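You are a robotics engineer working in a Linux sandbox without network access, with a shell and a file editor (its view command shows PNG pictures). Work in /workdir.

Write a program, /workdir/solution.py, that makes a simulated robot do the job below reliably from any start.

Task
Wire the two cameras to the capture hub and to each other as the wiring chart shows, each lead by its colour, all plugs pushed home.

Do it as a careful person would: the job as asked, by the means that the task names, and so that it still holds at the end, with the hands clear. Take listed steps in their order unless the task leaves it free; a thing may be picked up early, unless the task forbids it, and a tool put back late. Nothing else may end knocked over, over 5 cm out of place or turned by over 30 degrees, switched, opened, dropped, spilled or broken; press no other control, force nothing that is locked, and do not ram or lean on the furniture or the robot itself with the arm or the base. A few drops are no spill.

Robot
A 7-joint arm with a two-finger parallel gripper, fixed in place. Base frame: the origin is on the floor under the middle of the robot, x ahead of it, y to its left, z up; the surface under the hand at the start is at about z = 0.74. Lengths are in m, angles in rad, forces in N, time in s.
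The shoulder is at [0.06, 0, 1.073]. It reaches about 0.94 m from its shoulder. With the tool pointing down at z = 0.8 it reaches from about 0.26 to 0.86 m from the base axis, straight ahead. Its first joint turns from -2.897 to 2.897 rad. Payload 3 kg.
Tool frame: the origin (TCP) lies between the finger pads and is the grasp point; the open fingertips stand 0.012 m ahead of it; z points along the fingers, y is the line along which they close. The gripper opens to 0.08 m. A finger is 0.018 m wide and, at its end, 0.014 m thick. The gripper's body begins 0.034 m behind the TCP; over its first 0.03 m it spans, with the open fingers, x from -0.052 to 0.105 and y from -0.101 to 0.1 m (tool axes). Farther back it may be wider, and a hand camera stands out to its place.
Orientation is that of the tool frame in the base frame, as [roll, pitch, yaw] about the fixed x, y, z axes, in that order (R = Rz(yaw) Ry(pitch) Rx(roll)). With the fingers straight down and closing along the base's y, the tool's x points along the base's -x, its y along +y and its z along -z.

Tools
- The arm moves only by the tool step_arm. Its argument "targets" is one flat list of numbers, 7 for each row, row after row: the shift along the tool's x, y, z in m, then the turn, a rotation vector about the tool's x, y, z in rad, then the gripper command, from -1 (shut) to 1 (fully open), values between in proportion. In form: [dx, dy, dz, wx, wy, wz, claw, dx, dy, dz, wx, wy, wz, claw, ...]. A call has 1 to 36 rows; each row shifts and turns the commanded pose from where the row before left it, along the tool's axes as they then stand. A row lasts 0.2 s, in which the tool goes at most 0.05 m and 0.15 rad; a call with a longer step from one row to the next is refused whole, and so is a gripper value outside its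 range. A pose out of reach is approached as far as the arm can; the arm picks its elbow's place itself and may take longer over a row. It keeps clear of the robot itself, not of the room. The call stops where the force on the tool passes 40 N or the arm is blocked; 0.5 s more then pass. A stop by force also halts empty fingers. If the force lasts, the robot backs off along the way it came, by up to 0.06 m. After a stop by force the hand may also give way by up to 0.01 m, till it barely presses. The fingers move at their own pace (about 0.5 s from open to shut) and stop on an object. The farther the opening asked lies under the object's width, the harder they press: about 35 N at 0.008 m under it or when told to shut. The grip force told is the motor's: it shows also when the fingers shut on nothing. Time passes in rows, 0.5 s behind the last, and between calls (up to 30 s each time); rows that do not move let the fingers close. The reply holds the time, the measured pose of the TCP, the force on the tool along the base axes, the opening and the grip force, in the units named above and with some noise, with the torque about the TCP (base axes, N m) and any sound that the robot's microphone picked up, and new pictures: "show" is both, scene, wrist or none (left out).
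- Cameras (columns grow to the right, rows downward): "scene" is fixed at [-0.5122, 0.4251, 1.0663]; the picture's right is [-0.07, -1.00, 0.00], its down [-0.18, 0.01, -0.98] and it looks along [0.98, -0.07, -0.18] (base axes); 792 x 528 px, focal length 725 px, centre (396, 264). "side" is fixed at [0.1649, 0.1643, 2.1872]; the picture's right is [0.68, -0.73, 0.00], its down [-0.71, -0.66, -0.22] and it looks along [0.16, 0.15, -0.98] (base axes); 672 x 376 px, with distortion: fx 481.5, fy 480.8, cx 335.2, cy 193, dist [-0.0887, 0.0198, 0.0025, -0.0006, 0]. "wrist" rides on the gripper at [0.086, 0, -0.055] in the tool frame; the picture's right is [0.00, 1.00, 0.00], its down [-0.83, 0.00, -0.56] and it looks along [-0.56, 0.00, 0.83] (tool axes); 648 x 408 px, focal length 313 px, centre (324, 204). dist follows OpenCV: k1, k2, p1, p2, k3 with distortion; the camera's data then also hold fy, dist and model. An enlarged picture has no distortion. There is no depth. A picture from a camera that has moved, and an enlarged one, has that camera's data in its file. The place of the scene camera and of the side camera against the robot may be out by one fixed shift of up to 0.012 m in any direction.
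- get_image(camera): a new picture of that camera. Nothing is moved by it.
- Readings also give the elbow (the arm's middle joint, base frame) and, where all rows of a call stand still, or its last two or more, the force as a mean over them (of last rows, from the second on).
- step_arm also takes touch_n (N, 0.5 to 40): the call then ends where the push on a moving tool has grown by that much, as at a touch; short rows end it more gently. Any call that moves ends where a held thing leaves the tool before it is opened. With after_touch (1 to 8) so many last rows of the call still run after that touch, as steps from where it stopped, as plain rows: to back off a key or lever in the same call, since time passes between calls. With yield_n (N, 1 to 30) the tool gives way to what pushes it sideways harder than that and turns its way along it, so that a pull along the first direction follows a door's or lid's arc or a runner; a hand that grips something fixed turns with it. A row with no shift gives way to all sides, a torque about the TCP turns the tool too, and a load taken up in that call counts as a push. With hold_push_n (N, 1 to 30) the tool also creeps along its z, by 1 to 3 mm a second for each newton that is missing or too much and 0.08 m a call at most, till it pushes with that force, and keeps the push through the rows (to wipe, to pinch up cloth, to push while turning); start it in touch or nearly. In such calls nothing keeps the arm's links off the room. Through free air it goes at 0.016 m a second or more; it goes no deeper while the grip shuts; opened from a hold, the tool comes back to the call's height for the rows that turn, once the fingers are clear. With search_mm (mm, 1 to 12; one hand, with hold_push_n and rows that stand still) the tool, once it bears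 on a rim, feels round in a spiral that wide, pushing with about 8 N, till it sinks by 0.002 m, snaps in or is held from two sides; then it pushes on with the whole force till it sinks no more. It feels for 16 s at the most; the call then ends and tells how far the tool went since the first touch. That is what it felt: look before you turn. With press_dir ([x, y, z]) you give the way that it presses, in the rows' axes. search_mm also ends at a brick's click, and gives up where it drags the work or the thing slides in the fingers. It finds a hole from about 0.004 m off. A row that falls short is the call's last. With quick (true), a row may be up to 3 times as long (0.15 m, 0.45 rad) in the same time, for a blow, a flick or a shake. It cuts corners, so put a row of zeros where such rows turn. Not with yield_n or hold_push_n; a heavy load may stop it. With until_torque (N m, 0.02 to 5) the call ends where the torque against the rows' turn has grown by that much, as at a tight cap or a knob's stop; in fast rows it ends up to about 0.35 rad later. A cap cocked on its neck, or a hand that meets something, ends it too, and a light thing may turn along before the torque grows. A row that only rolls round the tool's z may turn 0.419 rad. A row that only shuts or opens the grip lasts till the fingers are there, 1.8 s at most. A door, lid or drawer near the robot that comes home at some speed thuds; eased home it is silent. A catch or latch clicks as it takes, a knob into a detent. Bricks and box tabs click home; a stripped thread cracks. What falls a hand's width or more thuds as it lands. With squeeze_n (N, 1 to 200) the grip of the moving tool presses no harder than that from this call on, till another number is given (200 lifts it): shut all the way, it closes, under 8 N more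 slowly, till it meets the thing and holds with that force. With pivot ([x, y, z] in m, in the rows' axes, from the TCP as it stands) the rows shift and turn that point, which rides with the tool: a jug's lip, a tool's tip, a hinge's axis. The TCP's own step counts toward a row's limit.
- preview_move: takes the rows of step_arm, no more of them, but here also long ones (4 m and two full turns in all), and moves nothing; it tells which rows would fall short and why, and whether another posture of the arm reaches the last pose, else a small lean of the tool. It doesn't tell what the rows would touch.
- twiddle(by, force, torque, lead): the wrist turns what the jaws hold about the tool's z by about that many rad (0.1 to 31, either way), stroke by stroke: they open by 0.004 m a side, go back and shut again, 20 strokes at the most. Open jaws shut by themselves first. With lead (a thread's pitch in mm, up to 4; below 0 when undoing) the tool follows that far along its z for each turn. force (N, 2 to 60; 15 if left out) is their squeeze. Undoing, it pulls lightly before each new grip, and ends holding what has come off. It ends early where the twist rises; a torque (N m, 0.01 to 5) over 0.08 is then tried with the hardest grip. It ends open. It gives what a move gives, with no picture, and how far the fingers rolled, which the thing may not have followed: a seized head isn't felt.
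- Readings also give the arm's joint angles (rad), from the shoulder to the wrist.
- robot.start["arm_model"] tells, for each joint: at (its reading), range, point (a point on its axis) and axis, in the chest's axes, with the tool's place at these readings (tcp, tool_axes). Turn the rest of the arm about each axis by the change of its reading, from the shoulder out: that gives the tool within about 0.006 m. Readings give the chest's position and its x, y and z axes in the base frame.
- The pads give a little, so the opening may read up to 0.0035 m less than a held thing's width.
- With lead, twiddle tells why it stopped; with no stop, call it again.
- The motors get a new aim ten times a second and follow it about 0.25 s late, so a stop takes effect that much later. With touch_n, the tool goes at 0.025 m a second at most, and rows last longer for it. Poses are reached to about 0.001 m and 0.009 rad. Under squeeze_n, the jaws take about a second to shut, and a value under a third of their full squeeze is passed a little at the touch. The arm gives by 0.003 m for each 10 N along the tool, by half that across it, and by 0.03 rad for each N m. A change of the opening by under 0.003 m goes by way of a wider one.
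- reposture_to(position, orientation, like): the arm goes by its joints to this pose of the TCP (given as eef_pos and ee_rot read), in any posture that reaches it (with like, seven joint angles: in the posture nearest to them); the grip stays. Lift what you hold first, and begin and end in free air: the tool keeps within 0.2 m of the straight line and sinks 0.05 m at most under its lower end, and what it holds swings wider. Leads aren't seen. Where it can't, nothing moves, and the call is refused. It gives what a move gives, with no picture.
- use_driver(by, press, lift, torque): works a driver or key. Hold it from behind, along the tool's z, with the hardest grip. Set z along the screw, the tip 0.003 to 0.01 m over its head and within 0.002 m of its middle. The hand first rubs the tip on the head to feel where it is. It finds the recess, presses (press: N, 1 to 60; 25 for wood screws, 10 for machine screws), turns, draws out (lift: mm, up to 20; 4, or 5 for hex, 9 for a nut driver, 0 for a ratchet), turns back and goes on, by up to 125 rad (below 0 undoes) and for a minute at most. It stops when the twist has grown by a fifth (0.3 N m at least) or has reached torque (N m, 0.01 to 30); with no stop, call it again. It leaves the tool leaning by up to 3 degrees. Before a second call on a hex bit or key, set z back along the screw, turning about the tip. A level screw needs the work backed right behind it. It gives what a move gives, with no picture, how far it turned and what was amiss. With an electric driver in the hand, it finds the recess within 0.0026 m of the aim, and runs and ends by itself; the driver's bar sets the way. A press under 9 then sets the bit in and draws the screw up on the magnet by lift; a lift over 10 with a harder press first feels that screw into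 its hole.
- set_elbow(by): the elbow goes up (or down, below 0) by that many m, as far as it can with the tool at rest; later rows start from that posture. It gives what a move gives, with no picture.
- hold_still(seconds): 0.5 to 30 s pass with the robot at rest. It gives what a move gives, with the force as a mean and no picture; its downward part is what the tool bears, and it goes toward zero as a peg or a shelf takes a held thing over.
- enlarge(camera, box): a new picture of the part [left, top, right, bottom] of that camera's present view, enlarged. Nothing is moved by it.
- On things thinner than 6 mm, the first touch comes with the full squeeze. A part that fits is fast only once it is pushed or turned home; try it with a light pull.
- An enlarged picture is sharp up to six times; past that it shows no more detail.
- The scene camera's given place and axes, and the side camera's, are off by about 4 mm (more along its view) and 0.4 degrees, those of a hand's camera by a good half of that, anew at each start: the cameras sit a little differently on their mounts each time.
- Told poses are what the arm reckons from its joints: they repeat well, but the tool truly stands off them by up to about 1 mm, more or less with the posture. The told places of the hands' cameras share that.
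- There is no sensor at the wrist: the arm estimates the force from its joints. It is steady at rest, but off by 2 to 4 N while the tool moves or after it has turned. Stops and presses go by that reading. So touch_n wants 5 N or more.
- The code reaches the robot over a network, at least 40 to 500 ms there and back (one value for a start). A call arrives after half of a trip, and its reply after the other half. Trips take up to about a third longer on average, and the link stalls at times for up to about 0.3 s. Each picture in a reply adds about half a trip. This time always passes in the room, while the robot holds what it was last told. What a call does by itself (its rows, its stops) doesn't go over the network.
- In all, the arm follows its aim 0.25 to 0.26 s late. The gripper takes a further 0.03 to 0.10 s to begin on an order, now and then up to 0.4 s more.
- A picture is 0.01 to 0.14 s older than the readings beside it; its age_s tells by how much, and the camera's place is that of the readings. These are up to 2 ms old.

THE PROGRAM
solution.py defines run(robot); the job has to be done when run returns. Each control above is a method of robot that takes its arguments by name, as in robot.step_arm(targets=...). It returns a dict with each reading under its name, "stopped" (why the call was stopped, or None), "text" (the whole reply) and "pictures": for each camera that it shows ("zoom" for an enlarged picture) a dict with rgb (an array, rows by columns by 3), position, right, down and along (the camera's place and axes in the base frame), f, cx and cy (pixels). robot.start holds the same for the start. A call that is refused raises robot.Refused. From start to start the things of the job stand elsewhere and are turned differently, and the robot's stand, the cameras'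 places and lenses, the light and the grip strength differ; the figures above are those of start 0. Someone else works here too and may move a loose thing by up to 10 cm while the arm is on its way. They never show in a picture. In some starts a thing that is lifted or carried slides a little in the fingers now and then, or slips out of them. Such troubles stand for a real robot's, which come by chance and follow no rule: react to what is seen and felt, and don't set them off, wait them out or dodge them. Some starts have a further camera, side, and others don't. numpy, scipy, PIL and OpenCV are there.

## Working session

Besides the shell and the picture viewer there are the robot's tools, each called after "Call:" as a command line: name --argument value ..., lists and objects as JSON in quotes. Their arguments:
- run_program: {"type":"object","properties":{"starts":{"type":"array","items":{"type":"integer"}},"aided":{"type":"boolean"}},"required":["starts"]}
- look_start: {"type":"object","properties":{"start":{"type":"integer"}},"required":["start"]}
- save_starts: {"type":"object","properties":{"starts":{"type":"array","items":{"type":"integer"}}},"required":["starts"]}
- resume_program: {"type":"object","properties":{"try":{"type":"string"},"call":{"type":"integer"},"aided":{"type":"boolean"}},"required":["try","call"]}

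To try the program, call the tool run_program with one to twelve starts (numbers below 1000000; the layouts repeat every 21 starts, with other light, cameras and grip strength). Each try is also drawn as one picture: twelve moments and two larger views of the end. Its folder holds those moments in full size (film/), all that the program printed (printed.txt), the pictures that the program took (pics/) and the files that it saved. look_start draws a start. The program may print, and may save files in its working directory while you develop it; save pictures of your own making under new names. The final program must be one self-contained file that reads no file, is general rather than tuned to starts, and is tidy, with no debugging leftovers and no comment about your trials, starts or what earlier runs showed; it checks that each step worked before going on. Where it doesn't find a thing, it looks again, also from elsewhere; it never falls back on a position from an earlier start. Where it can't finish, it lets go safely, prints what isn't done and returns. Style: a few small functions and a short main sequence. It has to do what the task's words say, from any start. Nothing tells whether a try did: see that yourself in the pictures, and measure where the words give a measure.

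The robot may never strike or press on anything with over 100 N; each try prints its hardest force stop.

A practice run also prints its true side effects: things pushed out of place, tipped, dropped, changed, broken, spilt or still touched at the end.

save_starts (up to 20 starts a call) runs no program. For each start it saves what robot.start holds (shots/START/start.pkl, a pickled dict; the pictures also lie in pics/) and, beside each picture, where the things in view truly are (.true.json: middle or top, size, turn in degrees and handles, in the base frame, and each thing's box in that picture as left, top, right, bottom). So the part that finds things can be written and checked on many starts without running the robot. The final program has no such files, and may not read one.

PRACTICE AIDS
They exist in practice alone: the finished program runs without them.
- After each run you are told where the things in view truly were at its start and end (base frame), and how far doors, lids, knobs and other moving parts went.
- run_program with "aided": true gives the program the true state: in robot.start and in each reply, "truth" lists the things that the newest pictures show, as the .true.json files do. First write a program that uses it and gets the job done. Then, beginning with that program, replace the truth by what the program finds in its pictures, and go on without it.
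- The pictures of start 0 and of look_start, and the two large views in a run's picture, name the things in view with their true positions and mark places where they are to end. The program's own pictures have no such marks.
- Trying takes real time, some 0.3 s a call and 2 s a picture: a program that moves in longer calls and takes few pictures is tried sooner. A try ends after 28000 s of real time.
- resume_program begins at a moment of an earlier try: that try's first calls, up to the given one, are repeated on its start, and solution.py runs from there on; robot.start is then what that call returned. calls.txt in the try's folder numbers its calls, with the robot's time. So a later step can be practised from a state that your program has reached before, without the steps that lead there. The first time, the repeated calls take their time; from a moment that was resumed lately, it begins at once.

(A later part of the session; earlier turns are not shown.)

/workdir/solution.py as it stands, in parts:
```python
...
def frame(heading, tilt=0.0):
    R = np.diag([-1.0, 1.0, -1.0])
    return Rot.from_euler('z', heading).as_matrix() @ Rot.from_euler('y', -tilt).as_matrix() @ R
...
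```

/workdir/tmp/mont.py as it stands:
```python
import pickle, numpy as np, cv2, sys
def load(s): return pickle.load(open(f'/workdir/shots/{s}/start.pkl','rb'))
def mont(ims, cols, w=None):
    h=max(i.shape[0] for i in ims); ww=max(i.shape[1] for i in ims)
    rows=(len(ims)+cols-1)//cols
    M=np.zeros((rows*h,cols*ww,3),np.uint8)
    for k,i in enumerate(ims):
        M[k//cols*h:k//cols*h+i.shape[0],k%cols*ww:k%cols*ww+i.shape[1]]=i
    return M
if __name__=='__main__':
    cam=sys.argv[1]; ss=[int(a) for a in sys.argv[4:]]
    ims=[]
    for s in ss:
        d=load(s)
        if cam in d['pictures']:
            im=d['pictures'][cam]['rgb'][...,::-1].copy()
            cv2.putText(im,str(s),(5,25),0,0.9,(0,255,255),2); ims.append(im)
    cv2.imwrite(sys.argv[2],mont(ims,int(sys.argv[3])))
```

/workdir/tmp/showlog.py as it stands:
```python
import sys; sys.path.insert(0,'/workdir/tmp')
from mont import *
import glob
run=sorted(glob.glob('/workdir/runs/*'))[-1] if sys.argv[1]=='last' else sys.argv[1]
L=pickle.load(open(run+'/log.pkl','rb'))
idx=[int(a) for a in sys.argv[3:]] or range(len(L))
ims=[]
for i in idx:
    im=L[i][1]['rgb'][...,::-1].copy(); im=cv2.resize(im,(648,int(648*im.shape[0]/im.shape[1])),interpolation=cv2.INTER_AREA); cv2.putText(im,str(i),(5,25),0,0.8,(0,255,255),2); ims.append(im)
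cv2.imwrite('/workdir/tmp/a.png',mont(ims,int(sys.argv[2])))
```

Call:
run_program --starts '[0]' --aided true

```text
start 0: the program ran to its end; ended at 59 s after 39 calls; force stops 0; side effects: none; picture: runs/008_start0/film.png
truly, at the start (base frame, m): red lead middle [0.238, 0.6, 0.743]; red plug middle [0.223, 0.702, 0.746], turned -18.0 degrees; red plug middle [0.311, 0.674, 0.746], turned -18.0 degrees; blue lead middle [0.212, 0.508, 0.744]; blue plug middle [0.238, 0.613, 0.746], turned -44.0 degrees; blue plug middle [0.319, 0.538, 0.746], turned -46.0 degrees; yellow lead middle [0.309, 0.4, 0.743]; yellow plug middle [0.306, 0.579, 0.746], turned -50.0 degrees; yellow plug middle [0.486, 0.37, 0.746], turned -49.0 degrees; green lead middle [0.456, 0.157, 0.743]; green plug middle [0.512, 0.251, 0.746], turned -61.0 degrees; green plug middle [0.565, 0.155, 0.746], turned -61.0 degrees; black lead middle [0.74, 0.068, 0.743]; black plug middle [0.707, 0.166, 0.746], turned -8.0 degrees; black plug middle [0.798, 0.153, 0.746], turned -8.0 degrees
truly, at the end (base frame, m): red lead middle [0.238, 0.6, 0.743]; red plug middle [0.223, 0.702, 0.746], turned -18.0 degrees; red plug middle [0.311, 0.674, 0.746], turned -18.0 degrees; blue lead middle [0.216, 0.505, 0.744]; blue plug middle [0.238, 0.613, 0.746], turned -44.0 degrees; blue plug middle [0.321, 0.538, 0.746], turned -37.0 degrees; yellow lead middle [0.425, 0.354, 0.753]; yellow plug middle [0.3, 0.562, 0.747], turned 4.0 degrees; yellow plug middle [0.619, 0.289, 0.79], turned -45.0 degrees; green lead middle [0.456, 0.157, 0.743]; green plug middle [0.512, 0.251, 0.746], turned -61.0 degrees; green plug middle [0.565, 0.155, 0.746], turned -61.0 degrees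; black lead middle [0.686, 0.047, 0.743]; black plug middle [0.7, 0.121, 0.746], turned -50.0 degrees; black plug middle [0.766, 0.126, 0.746], turned -28.0 degrees; lens module middle [0.825, -0.044, 0.754], turned -45.0 degrees
.   0.6] []
l+.5 18.4 [-1.9  0.1  0.3] [-0.22  0.08 -0.07] [-0.   2.   0.5] []
l+.5 19.6 [-2.3  1.2  0.2] [-0.11  0.08 -0.07] [0.4 1.4 0. ] []
l+.5 20.6 [-2.3  1.1  0.2] [-0.22  0.08 -0.07] [0.6 1.6 0. ] []
l-.5 21.7 [-2.3  1.1  0.2] [-0.22  0.08 -0.07] [ 0.7  1.8 -0.1] []
l-.5 22.7 [-2.3  1.1  0.2] [-0.22  0.08 -0.07] [ 0.8  1.9 -0.1] []
l-.5 23.8 [-2.3 -0.5 -0.1] [-0.22  0.08 -0.07] [1.1 2.8 0. ] []
    {'name': 'yellow plug', 'centre': [0.3, 0.563, 0.747], 'yaw': 4.0, 'tilt': 85, 'foot_top_z': [0.739, 0.755]}
    {'name': 'yellow plug', 'centre': [0.607, 0.277, 0.789], 'yaw': -45.0, 'tilt': 90, 'foot_top_z': [0.783, 0.795]}
push30 26.5 [ 3.7 -0.1  1.2] [-0.35  0.48 -0.12] [-1.1 -0.9  1.6] []
    {'name': 'yellow plug', 'centre': [0.3, 0.563, 0.747], 'yaw': 4.0, 'tilt': 85, 'foot_top_z': [0.739, 0.755]}
    {'name': 'yellow plug', 'centre': [0.611, 0.281, 0.79], 'yaw': -45.0, 'tilt': 90, 'foot_top_z': [0.784, 0.796]}
pull5 29.5 [-22.    0.1  -0.2] [-0.33  0.31 -0.07] [0.4 1.1 1.5] []
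out 31.4 [-5.9  0.  -0.3] [0.17 0.03 0.38] [-1.8  0.4  1.3] []
off 32.6 [-1.2  2.6 -0.8] [ 0.07  0.03 -0.12] [-1.7 -0.   2.2] []
search 39.2 [15.3 -0.2  1.4] [ 0.09  1.11 -0.01] [-2.4 -0.   0.9] ['the tool went since the first touch: [0.0115, 0.0079, 0.0025]', 'heard: snap', 'stopped in row 2: it sank and bears again, or is held from two sides; the commanded pose is now the measured one']
    {'name': 'yellow plug', 'centre': [0.3, 0.562, 0.747], 'yaw': 4.0, 'tilt': 85, 'foot_top_z': [0.739, 0.755]}
    {'name': 'yellow plug', 'centre': [0.619, 0.289, 0.79], 'yaw': -45.0, 'tilt': 90, 'foot_top_z': [0.784, 0.796]}
    {'name': 'yellow plug', 'centre': [0.3, 0.562, 0.747], 'yaw': 4.0, 'tilt': 85, 'foot_top_z': [0.739, 0.755]}
    {'name': 'yellow plug', 'centre': [0.619, 0.289, 0.79], 'yaw': -45.0, 'tilt': 90, 'foot_top_z': [0.784, 0.796]}
claw 0 0.0023 34.9 [-0.4, 0.2, 2.9] [0.6997, 0.117, 0.7528] ['mean force: [-0.24, 0.16, 3.06]']
    {'name': 'black plug', 'centre': [0.706, 0.165, 0.771], 'yaw': -9.0, 'tilt': 80, 'foot_top_z': [0.759, 0.782]}
    {'name': 'black plug', 'centre': [0.798, 0.153, 0.746], 'yaw': -8.0, 'tilt': 90, 'foot_top_z': [0.74, 0.752]}
claw 0.02 0.0204 0.0 [0.0, 2.2, 2.7] [0.6603, 0.087, 0.7528] ['mean force: [0.01, 2.23, 2.78]']
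    {'name': 'black plug', 'centre': [0.7, 0.121, 0.746], 'yaw': -50.0, 'tilt': 90, 'foot_top_z': [0.74, 0.752]}
    {'name': 'black plug', 'centre': [0.766, 0.126, 0.746], 'yaw': -28.0, 'tilt': 90, 'foot_top_z': [0.74, 0.752]}
```

```bash
cd /workdir; python3 tmp/showlog.py last 3; cut -c1-330 $(ls -d runs/* | tail -1)/printed.txt | head -24
```

```text
gap12 13.1 [-12.2  -1.1  -0.2] [ 0.01 -0.03 -0.07] [-0.4  2.3  2.5] []
gap6 14.2 [-5.8  0.2  0.6] [ 0.22 -0.2  -0.18] [-0.7  2.   1.1] []
gap2 15.2 [-1.9  0.2  0.4] [-0.11  0.08 -0.07] [-0.1  1.5  0.8] []
zero 16.3 [-1.9  0.1  0.3] [-0.22  0.08 -0.07] [-0.1  2.   0.6] []
zero 17.4 [-1.9  0.1  0.3] [-0.22  0.08 -0.07] [-0.   2.   0.6] []
l+.5 18.4 [-1.9  0.1  0.3] [-0.22  0.08 -0.07] [-0.   2.   0.5] []
l+.5 19.6 [-2.3  1.2  0.2] [-0.11  0.08 -0.07] [0.4 1.4 0. ] []
l+.5 20.6 [-2.3  1.1  0.2] [-0.22  0.08 -0.07] [0.6 1.6 0. ] []
l-.5 21.7 [-2.3  1.1  0.2] [-0.22  0.08 -0.07] [ 0.7  1.8 -0.1] []
l-.5 22.7 [-2.3  1.1  0.2] [-0.22  0.08 -0.07] [ 0.8  1.9 -0.1] []
l-.5 23.8 [-2.3 -0.5 -0.1] [-0.22  0.08 -0.07] [1.1 2.8 0. ] []
    {'name': 'yellow plug', 'centre': [0.3, 0.563, 0.747], 'yaw': 4.0, 'tilt': 85, 'foot_top_z': [0.739, 0.755]}
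    {'name': 'yellow plug', 'centre': [0.607, 0.277, 0.789], 'yaw': -45.0, 'tilt': 90, 'foot_top_z': [0.783, 0.795]}
push30 26.5 [ 3.7 -0.1  1.2] [-0.35  0.48 -0.12] [-1.1 -0.9  1.6] []
    {'name': 'yellow plug', 'centre': [0.3, 0.563, 0.747], 'yaw': 4.0, 'tilt': 85, 'foot_top_z': [0.739, 0.755]}
    {'name': 'yellow plug', 'centre': [0.611, 0.281, 0.79], 'yaw': -45.0, 'tilt': 90, 'foot_top_z': [0.784, 0.796]}
pull5 29.5 [-22.    0.1  -0.2] [-0.33  0.31 -0.07] [0.4 1.1 1.5] []
out 31.4 [-5.9  0.  -0.3] [0.17 0.03 0.38] [-1.8  0.4  1.3] []
off 32.6 [-1.2  2.6 -0.8] [ 0.07  0.03 -0.12] [-1.7 -0.   2.2] []
search 39.2 [15.3 -0.2  1.4] [ 0.09  1.11 -0.01] [-2.4 -0.   0.9] ['the tool went since the first touch: [0.0115, 0.0079, 0.0025]', 'heard: snap', 'stopped in row 2: it sank and bears again, or is held from two sides; the commanded pose is now the measured one']
    {'name': 'yellow plug', 'centre': [0.3, 0.562, 0.747], 'yaw': 4.0, 'tilt': 85, 'foot_top_z': [0.739, 0.755]}
    {'name': 'yellow plug', 'centre': [0.619, 0.289, 0.79], 'yaw': -45.0, 'tilt': 90, 'foot_top_z': [0.784, 0.796]}
    {'name': 'yellow plug', 'centre': [0.3, 0.562, 0.747], 'yaw': 4.0, 'tilt': 85, 'foot_top_z': [0.739, 0.755]}
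    {'name': 'yellow plug', 'centre': [0.619, 0.289, 0.79], 'yaw': -45.0, 'tilt': 90, 'foot_top_z': [0.784, 0.796]}
```

View /workdir/tmp/a.png

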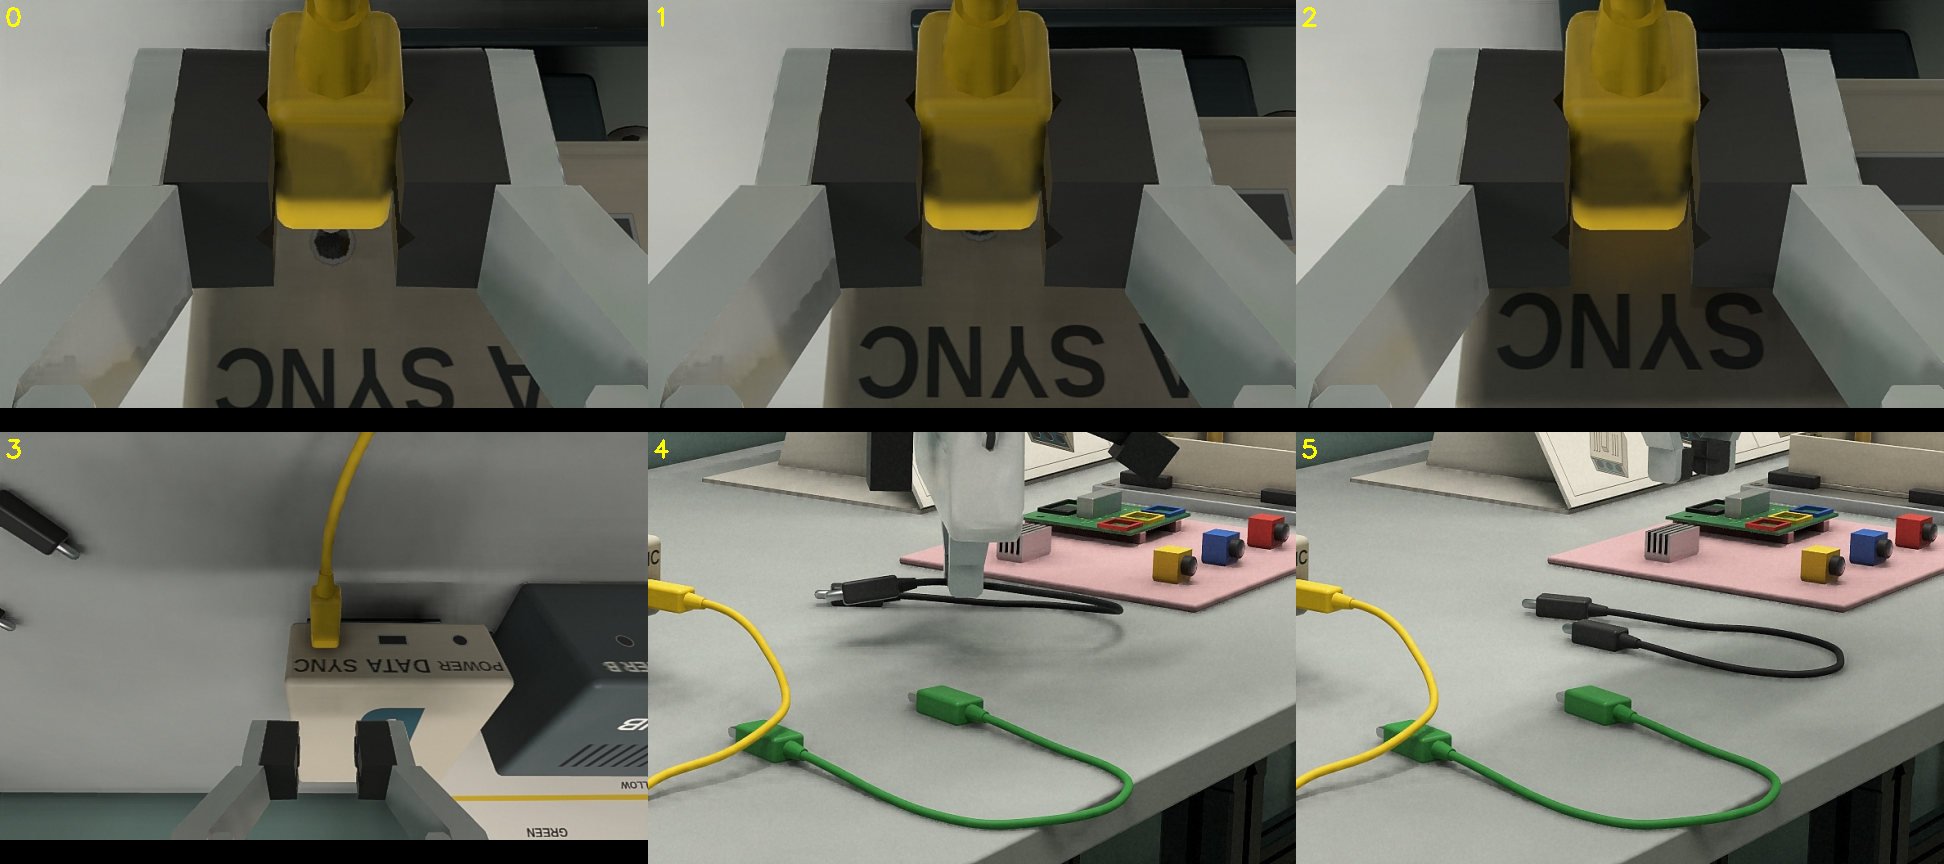

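```bash
cd /workdir
mkdir -p src; cat > src/a_base.py <<'E'
"""Wires the two cameras and the capture hub as the wiring chart shows.

A pose is [x, y, z, yaw, pitch, roll] in the rig's frame: the origin lies on the bench
under the middle of the hub's face, x points into the devices, y left, z up.
A plug's own frame sits in the middle of its body, x toward the tip. The hand's own frame
sits at the TCP, x away from the wrist camera, z from the fingertips toward the wrist.
"""
from collections import namedtuple
from itertools import product

import cv2
import numpy as np
from scipy import ndimage
from scipy.optimize import least_squares
from scipy.spatial.transform import Rotation

MM, DEG = 0.001, np.pi / 180
BENCH_Z = 0.74
COLOURS = ("red", "green", "blue", "yellow", "black")

# The devices, their sockets from left to right, and the plugs that fit them.
Kind = namedtuple("Kind", "name width tip hole")
POWER = Kind("power", 13 * MM, 9 * MM, (3.5 * MM, 3.5 * MM))
DATA = Kind("data", 18 * MM, 9 * MM, (6.8 * MM, 3.0 * MM))
SYNC = Kind("sync", 13 * MM, 14 * MM, (2.4 * MM, 2.4 * MM))
SOCKET_KINDS = (POWER, DATA, SYNC, POWER, DATA, DATA, POWER, POWER, DATA, SYNC)
SOCKET_Y = np.array([213, 180, 147, 66, 22, -22, -66, -147, -180, -213]) * MM
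SOCKET_Z, DEVICE_TOP = 50 * MM, 74 * MM
DEVICE_SOCKETS = ((0, 1, 2), (3, 4, 5, 6), (7, 8, 9))
DEVICES = np.array([[[0, 130, 0], [120, 230, 74]], [[0, -94, 0], [107, 94, 74]],
                    [[0, -230, 0], [120, -130, 74]]]) * MM
BODY_LENGTH, BODY_HEIGHT, RELIEF_LENGTH = 30 * MM, 12 * MM, 10 * MM

# The hand, in its own frame.
CAMERA_AT = np.array([-86, 0, 55]) * MM
TOOL_AXES = np.diag([-1.0, 1.0, -1.0])


class Trouble(Exception):
    """A step did not work out."""


# ---------------------------------------------------------------- geometry

def pose(x=0.0, y=0.0, z=0.0, yaw=0.0, pitch=0.0, roll=0.0):
    return np.array([x, y, z, yaw, pitch, roll], float)


def axes(p):
    (cy, cp, cr), (sy, sp, sr) = np.cos(p[3:]), np.sin(p[3:])
    return np.array([[cy * cp, cy * sp * sr - sy * cr, cy * sp * cr + sy * sr],
                     [sy * cp, sy * sp * sr + cy * cr, sy * sp * cr - cy * sr],
                     [-sp, cp * sr, cp * cr]])


def as_pose(position, R):
    return pose(*position, np.arctan2(R[1, 0], R[0, 0]), -np.arcsin(np.clip(R[2, 0], -1, 1)),
                np.arctan2(R[2, 1], R[2, 2]))


def place(p, points):
    """Points given in the frame p, in the frame that p is given in."""
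    return np.asarray(points) @ axes(p).T + p[:3]


def local(p, points):
    return (np.asarray(points) - p[:3]) @ axes(p)


def compose(a, b):
    return as_pose(place(a, b[:3]), axes(a) @ axes(b))


def invert(p):
    return as_pose(local(p, np.zeros(3)), axes(p).T)


def wrap(angle, middle=0.0):
    return (angle - middle + np.pi) % (2 * np.pi) - np.pi + middle


def block(low, high, step=np.inf):
    """Points filling a box at most step apart; its corners alone without a step."""
    lines = [np.linspace(a, b, max(2, int(np.ceil(abs(b - a) / step)) + 1)) for a, b in zip(low, high)]
    return np.stack(np.meshgrid(*lines, indexing="ij"), -1).reshape(-1, 3)


def ring(x, radius, count=20):
    a = np.linspace(0, 2 * np.pi, count, endpoint=False)
    return np.stack([np.full(count, x), radius * np.cos(a), radius * np.sin(a)], 1)


def both_sides(points):
    return [points, points * [1, -1, 1]]


def plug_shape(kind):
    """The convex parts of a plug: its rounded body and its strain relief."""
    radius = 1.8 * MM
    half = np.array([BODY_LENGTH, kind.width, BODY_HEIGHT]) / 2
    ball = block([-1] * 3, [1] * 3, 0.5)
    ball = ball[np.abs(ball).max(1) == 1]
    ball *= radius / np.linalg.norm(ball, axis=1, keepdims=True)
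    body = np.vstack([c + ball[(ball * c >= 0).all(1)] for c in block(radius - half, half - radius)])
    return [body, np.vstack([ring(-half[0], 4 * MM), ring(-half[0] - RELIEF_LENGTH, 2.7 * MM)])]


def hole_shape(index):
    kind = SOCKET_KINDS[index]
    w, h = kind.hole
    outline = block([0, -w, -h], [0, w, h])[:4] if kind is DATA else ring(0, w)
    return outline + [0, SOCKET_Y[index], SOCKET_Z]


def pad_shape(opening):
    return both_sides(block([-8.75 * MM, 0, -11.5 * MM], [8.75 * MM, 9.3 * MM, 6 * MM]) + [0, opening / 2, 0])


def finger_shape(opening, step=np.inf):
    tip = block([-9 * MM, 0, -12 * MM], [9 * MM, 14 * MM, 7 * MM], step)
    root = block([-10 * MM, 8 * MM, 7 * MM], [10 * MM, 15 * MM, 35 * MM], step)
    root[:, 1] += np.minimum(root[:, 2] - 7 * MM, 18 * MM) * np.where(root[:, 1] > 11 * MM, 0.7, 0.25)
    return [part for half in (tip, root) for part in both_sides(half + [0, opening / 2, 0])]


E
cat > src/b_view.py <<'E'
# ---------------------------------------------------------------- pictures

class View:
    """A picture of the wrist camera, placed in the rig's frame."""

    def __init__(self, picture, frame, hand, opening, mount_error=(0, 0, 0), white=(1, 1, 1)):
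        self.rgb = picture["rgb"].astype(np.float32) / np.float32(white)
        self.eye = local(frame, picture["position"]) + axes(hand) @ mount_error
        self.axes = axes(frame).T @ np.array([picture[k] for k in ("right", "down", "along")]).T
        self.f, self.centre = picture["f"], np.array([picture["cx"], picture["cy"]]) - 0.5
        self.hand, self.opening = hand, opening
        self.grey = self.rgb.mean(2)
        self.tints = {}

    def project(self, points):
        """Pixels and depths of points."""
        p = (np.asarray(points) - self.eye) @ self.axes
        depth = np.maximum(p[..., 2], 1e-3)
        return self.centre + self.f * p[..., :2] / depth[..., None], depth

    def rays(self, pixels):
        flat = (np.asarray(pixels) - self.centre) / self.f
        return flat @ self.axes[:, :2].T + self.axes[:, 2]

    def sample(self, image, pixels):
        """The image's values at these pixels; NaN outside of it."""
        return ndimage.map_coordinates(image, np.moveaxis(pixels[..., ::-1], -1, 0), order=1, cval=np.nan)

    def covered_by(self, parts, margin):
        mask = np.zeros(self.grey.shape, np.uint8)
        for part in parts:
            pixels, depth = self.project(part)
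            if depth.min() > 5 * MM:
                cv2.fillConvexPoly(mask, cv2.convexHull(np.round(pixels).astype(np.int32)), 1)
        return cv2.dilate(mask, np.ones((2 * margin + 1,) * 2, np.uint8)) > 0

    def contrast(self, colour):
        """An image that is high on things of this colour and drops at their edges."""
        r, g, b = np.moveaxis(self.rgb, 2, 0)
        if colour == "black":
            return -0.6 * self.rgb.max(2)
        return {"red": r - np.maximum(g, b), "green": g - np.maximum(r, b),
                "blue": b - np.maximum(r, g), "yellow": np.minimum(r, g) - b}[colour]

    def tint(self, colour):
        """Per pixel, from 0 to 1, how surely a lead of this colour shows; NaN where it could not be told."""
        if not self.tints:
            value = self.rgb.max(2)
            shares = np.array([self.contrast(c) for c in COLOURS[:4]]) / (value + 12)
            for c, share in zip(COLOURS, shares):
                self.tints[c] = np.clip((share - 0.13) / 0.2, 0, 1) * (share == shares.max(0))
            size = int(34 * MM * self.f / self.eye[2]) | 1
            ground = cv2.morphologyEx(cv2.blur(value, (3, 3)), cv2.MORPH_CLOSE, np.ones((size, size), np.uint8))
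            black = np.clip((0.72 - value / (ground + 1)) / 0.3, 0, 1) * np.clip((0.3 - shares.max(0)) / 0.1, 0, 1)
            black[(ground < 0.45 * np.percentile(value, 80)) | self.covered_by([block(*d) for d in DEVICES], 3)] = np.nan
            self.tints["black"] = black
            fingers = self.covered_by([place(self.hand, p) for p in finger_shape(self.opening)], int(self.f / 70))
            for image in self.tints.values():
                image[fingers] = np.nan
        return self.tints[colour]


def silhouette(view, parts, at):
    """Points on the outline of convex parts as the view sees them, and the outline's normals."""
    hulls = []
    for part in parts:
        pixels = view.project(place(at, part))[0]
        order = cv2.convexHull(pixels.astype(np.float32), returnPoints=False)[:, 0]
        sides = np.roll(pixels[order], -1, 0) - pixels[order]
        normals = sides[:, ::-1] * [1, -1] / (np.linalg.norm(sides, axis=1, keepdims=True) + 1e-9)
        hulls.append((part[order], pixels[order], normals, np.linalg.norm(sides, axis=1)))
    found = []
    for corners, _, normals, lengths in hulls:
        ends = np.cumsum(lengths)
        along = (np.arange(60) + 0.5) / 60 * ends[-1]
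        k = np.searchsorted(ends, along)
        share = ((ends[k] - along) / lengths[k])[:, None]
        points = share * corners[k] + (1 - share) * np.roll(corners, -1, 0)[k]
        pixels = view.project(place(at, points))[0]
        inside = [(((pixels[:, None] - c) * n).sum(2) < -0.3).all(1) for _, c, n, _ in hulls]
        keep = ~np.any(inside, 0)
        found.append((points[keep], normals[k][keep]))
    return [np.vstack(column) for column in zip(*found)]


def find_edges(view, image, points, normals, reach):
    """For each point, the pixel within reach along its normal where the image drops most, and by how much."""
    pixels, depth = view.project(points)
    scale = view.f / depth.mean()
    span = max(reach * scale, 2.0)
    steps = np.arange(-span - 1, span + 1.01, 0.5)
    profile = view.sample(image, pixels[:, None] + steps[:, None] * normals[:, None])
    drop = np.nan_to_num(profile[:, :-4] - profile[:, 4:])
    best = np.argmax(drop * (1 - 0.5 * (steps[2:-2] / span) ** 2), 1)
    near = np.abs(np.arange(drop.shape[1]) - best[:, None]) <= 2
    weights = np.maximum(drop, 1e-6) ** 2 * near
    offset = (weights * steps[2:-2]).sum(1) / weights.sum(1)
    shown = np.isfinite(profile[:, len(steps) // 2])
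    return pixels + offset[:, None] * normals, np.where(shown, drop[np.arange(len(best)), best], np.nan), scale


def fit(parts, views, colour, guess, slack, reach, start=None):
    """Fits the outline of convex parts to edges in the views.

    slack tells how far the pose is expected to lie from guess, in guess's own axes.
    Returns the pose and the share of the outline that lies on an edge.
    """
    images = [cv2.GaussianBlur(v.contrast(colour) / (np.median(v.grey) + 20), (0, 0), 1.0) for v in views]
    change = pose() if start is None else start

    def misses(change):
        at = compose(guess, change)
        return np.concatenate([((v.project(place(at, p))[0] - e) * n).sum(1) / s for v, p, n, e, _, s in matches])

    for distance in np.geomspace(reach, 0.6 * MM, 5):
        matches, at = [], compose(guess, change)
        for view, image in zip(views, images):
            points, normals = silhouette(view, parts, at)
            matches.append((view, points, normals, *find_edges(view, image, place(at, points), normals, distance)))
        strength = np.concatenate([m[4] for m in matches])
        weight = np.clip(np.nan_to_num(strength) / 0.04, 0, 1)
        for _ in range(3):
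            error = misses(change)
            slope = np.stack([(misses(change + 1e-5 * e) - error) / 1e-5 for e in np.eye(6)], 1)
            trust = weight / (1 + (3 * error / distance) ** 2) / (1.2 * MM) ** 2
            change = change - np.linalg.solve(slope.T * trust @ slope + np.diag(slack ** -2.0),
                                              slope.T * trust @ error + change / slack ** 2)
    on_edge = (weight > 0.5) & (np.abs(misses(change)) < 0.35 * MM)
    return compose(guess, change), on_edge.sum() / max(np.isfinite(strength).sum(), 0.5 * len(strength))


E
cat > tmp/off.py <<'E'
import sys,glob,pickle; sys.path.insert(0,'/workdir/tmp')
from mont import mont
src=''.join(open(f).read() for f in sorted(glob.glob('/workdir/src/[a-z]_*.py')))
exec(compile(src,'sol','exec'))
np.set_printoptions(suppress=True,precision=2,linewidth=200)
def fmt(p): return '['+' '.join('%.1f'%v for v in np.r_[p[:3]/MM,p[3:]/DEG])+']'
def overlay(v,parts,at,im=None,col=(0,255,255)):
    im=np.clip(v.rgb[...,::-1],0,255).astype(np.uint8).copy() if im is None else im
    pts,_=silhouette(v,parts,at)
    for u in v.project(place(at,pts))[0]: cv2.circle(im,tuple(np.round(u*8).astype(int)),6,col,-1,cv2.LINE_AA,3)
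    return im
def labels(v):
    im=np.repeat(v.grey[...,None]*0.5,3,2)
    for c,col in zip(COLOURS,[(0,0,255),(0,255,0),(255,80,0),(0,255,255),(255,0,255)]):
        t=v.tint(c); a=np.nan_to_num(t)[...,None]; im=im*(1-a)+a*np.array(col)
        if c=='black': im[np.isnan(t)]=im[np.isnan(t)]*0.7+[40,30,0]
    return np.clip(im,0,255).astype(np.uint8)
E
cat > tmp/t1.py <<'E'
exec(open('/workdir/tmp/off.py').read())
ims=[];lab=[]
for s in (1,2,3,4,5,7):
    D=pickle.load(open(f'runs/007_start{s}/data.pkl','rb'))
    _,o,h=D['rig']; frame=pose(o[0],o[1],0.74,h)
    def V(k,err=(0,0,0),white=(1,1,1)):
        p,R=D[k]['pose']; hand=compose(invert(frame),as_pose(p,R@TOOL_AXES))
        return View(D[k],frame,hand,D[k]['width'],err,white)
    w=np.median(D['over1']['rgb'][:150].reshape(-1,3),0); w=w/w.mean()
    v=V('pads',white=w)
    at,q=fit(pad_shape(v.opening),[v],'black',v.hand,pose(5*MM,5*MM,5*MM,1e-4,1e-4,1e-4),5*MM)
    err=-local(v.hand,at[:3]); print(s,'white',w,'mount',err/MM,q)
    ims.append(overlay(v,pad_shape(v.opening),at))
    for k,ids in zip(('port2','port1','port0'),DEVICE_SOCKETS):
        v=V(k,err,w); parts=[hole_shape(i) for i in ids]; mid=np.array([0,SOCKET_Y[list(ids)].mean(),SOCKET_Z]); parts=[p-mid for p in parts]
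        at,q=fit(parts,[v],'black',pose(*mid),pose(8*MM,8*MM,4*MM,2*DEG,1e-4,1e-4),5*MM)
        print('   ',k,fmt(at),'%.2f'%q, place(frame,at[:3])*1000)
        if s in (2,): ims.append(overlay(v,parts,at))
    if s in (2,7,4): lab+=[labels(V(k,err,w))[::-1,::-1] for k in ('over0','over2','port0')]
cv2.imwrite('tmp/a.png',mont(ims[:6],3)); cv2.imwrite('tmp/b.png',mont(lab,3))
E
python3 tmp/t1.py
```

```text
1 white [0.98 1.01 1.01] mount [ 1.93 -2.02 -5.64] 0.6333333333333333
    port2 [-3.6 175.9 49.8 0.1 -0.0 -0.0] 1.00 [350.23 717.83 789.78]
    port1 [2.4 -0.6 44.1 0.1 -0.0 -0.0] 0.57 [479.3  597.3  784.07]
    port0 [-3.4 -184.0 49.7 0.1 -0.0 -0.0] 0.99 [604.87 463.42 789.65]
2 white [1.13 0.99 0.89] mount [-0.9  -1.43  0.09] 0.6166666666666667
    port2 [-0.1 177.6 49.7 -0.0 -0.0 -0.0] 1.00 [314.78 681.9  789.73]
    port1 [0.1 -2.2 49.6 -0.0 -0.0 0.0] 0.75 [442.03 554.86 789.55]
    port0 [-0.3 -182.2 49.7 -0.1 -0.0 -0.0] 1.00 [569.03 427.34 789.74]
3 white [0.98 1.02 1.  ] mount [ 1.03  3.88 -0.34] 0.625
    port2 [-2.9 181.7 50.1 0.2 -0.0 -0.0] 1.00 [421.27 717.92 790.08]
    port1 [-1.3 1.4 50.2 0.3 -0.0 0.0] 0.80 [548.83 590.44 790.22]
    port0 [0.1 -177.8 49.5 0.3 -0.0 -0.0] 1.00 [675.42 463.51 789.5 ]
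4 white [1.03 1.02 0.95] mount [ 1.6  -0.77  2.2 ] 0.6333333333333333
    port2 [1.6 178.6 51.0 -0.1 -0.0 0.0] 1.00 [315.19 683.79 790.96]
    port1 [1.8 -1.9 50.3 -0.0 -0.0 0.0] 0.80 [443.02 556.29 790.25]
    port0 [1.5 -182.1 50.4 -0.0 -0.0 -0.0] 1.00 [570.22 428.68 790.43]
5 white [0.95 1.01 1.03] mount [ 0.88 -1.63 -0.57] 0.6333333333333333
    port2 [-1.3 179.4 49.5 0.3 -0.0 -0.0] 1.00 [350.81 717.67 789.53]
    port1 [-1.0 -0.6 49.1 0.2 -0.0 -0.0] 0.84 [478.28 590.6  789.1 ]
    port0 [-1.3 -180.3 49.6 0.2 -0.0 -0.0] 1.00 [605.2  463.3  789.61]
7 white [1.08 1.01 0.91] mount [ 0.52 -0.36  0.88] 0.6333333333333333
    port2 [1.1 181.0 50.6 -0.1 -0.0 -0.0] 1.00 [280.67 646.99 790.58]
    port1 [1.0 1.1 50.1 -0.0 -0.0 0.0] 0.82 [407.84 519.7  790.14]
    port0 [0.5 -179.2 50.1 0.0 -0.0 -0.0] 1.00 [534.94 391.85 790.14]
```

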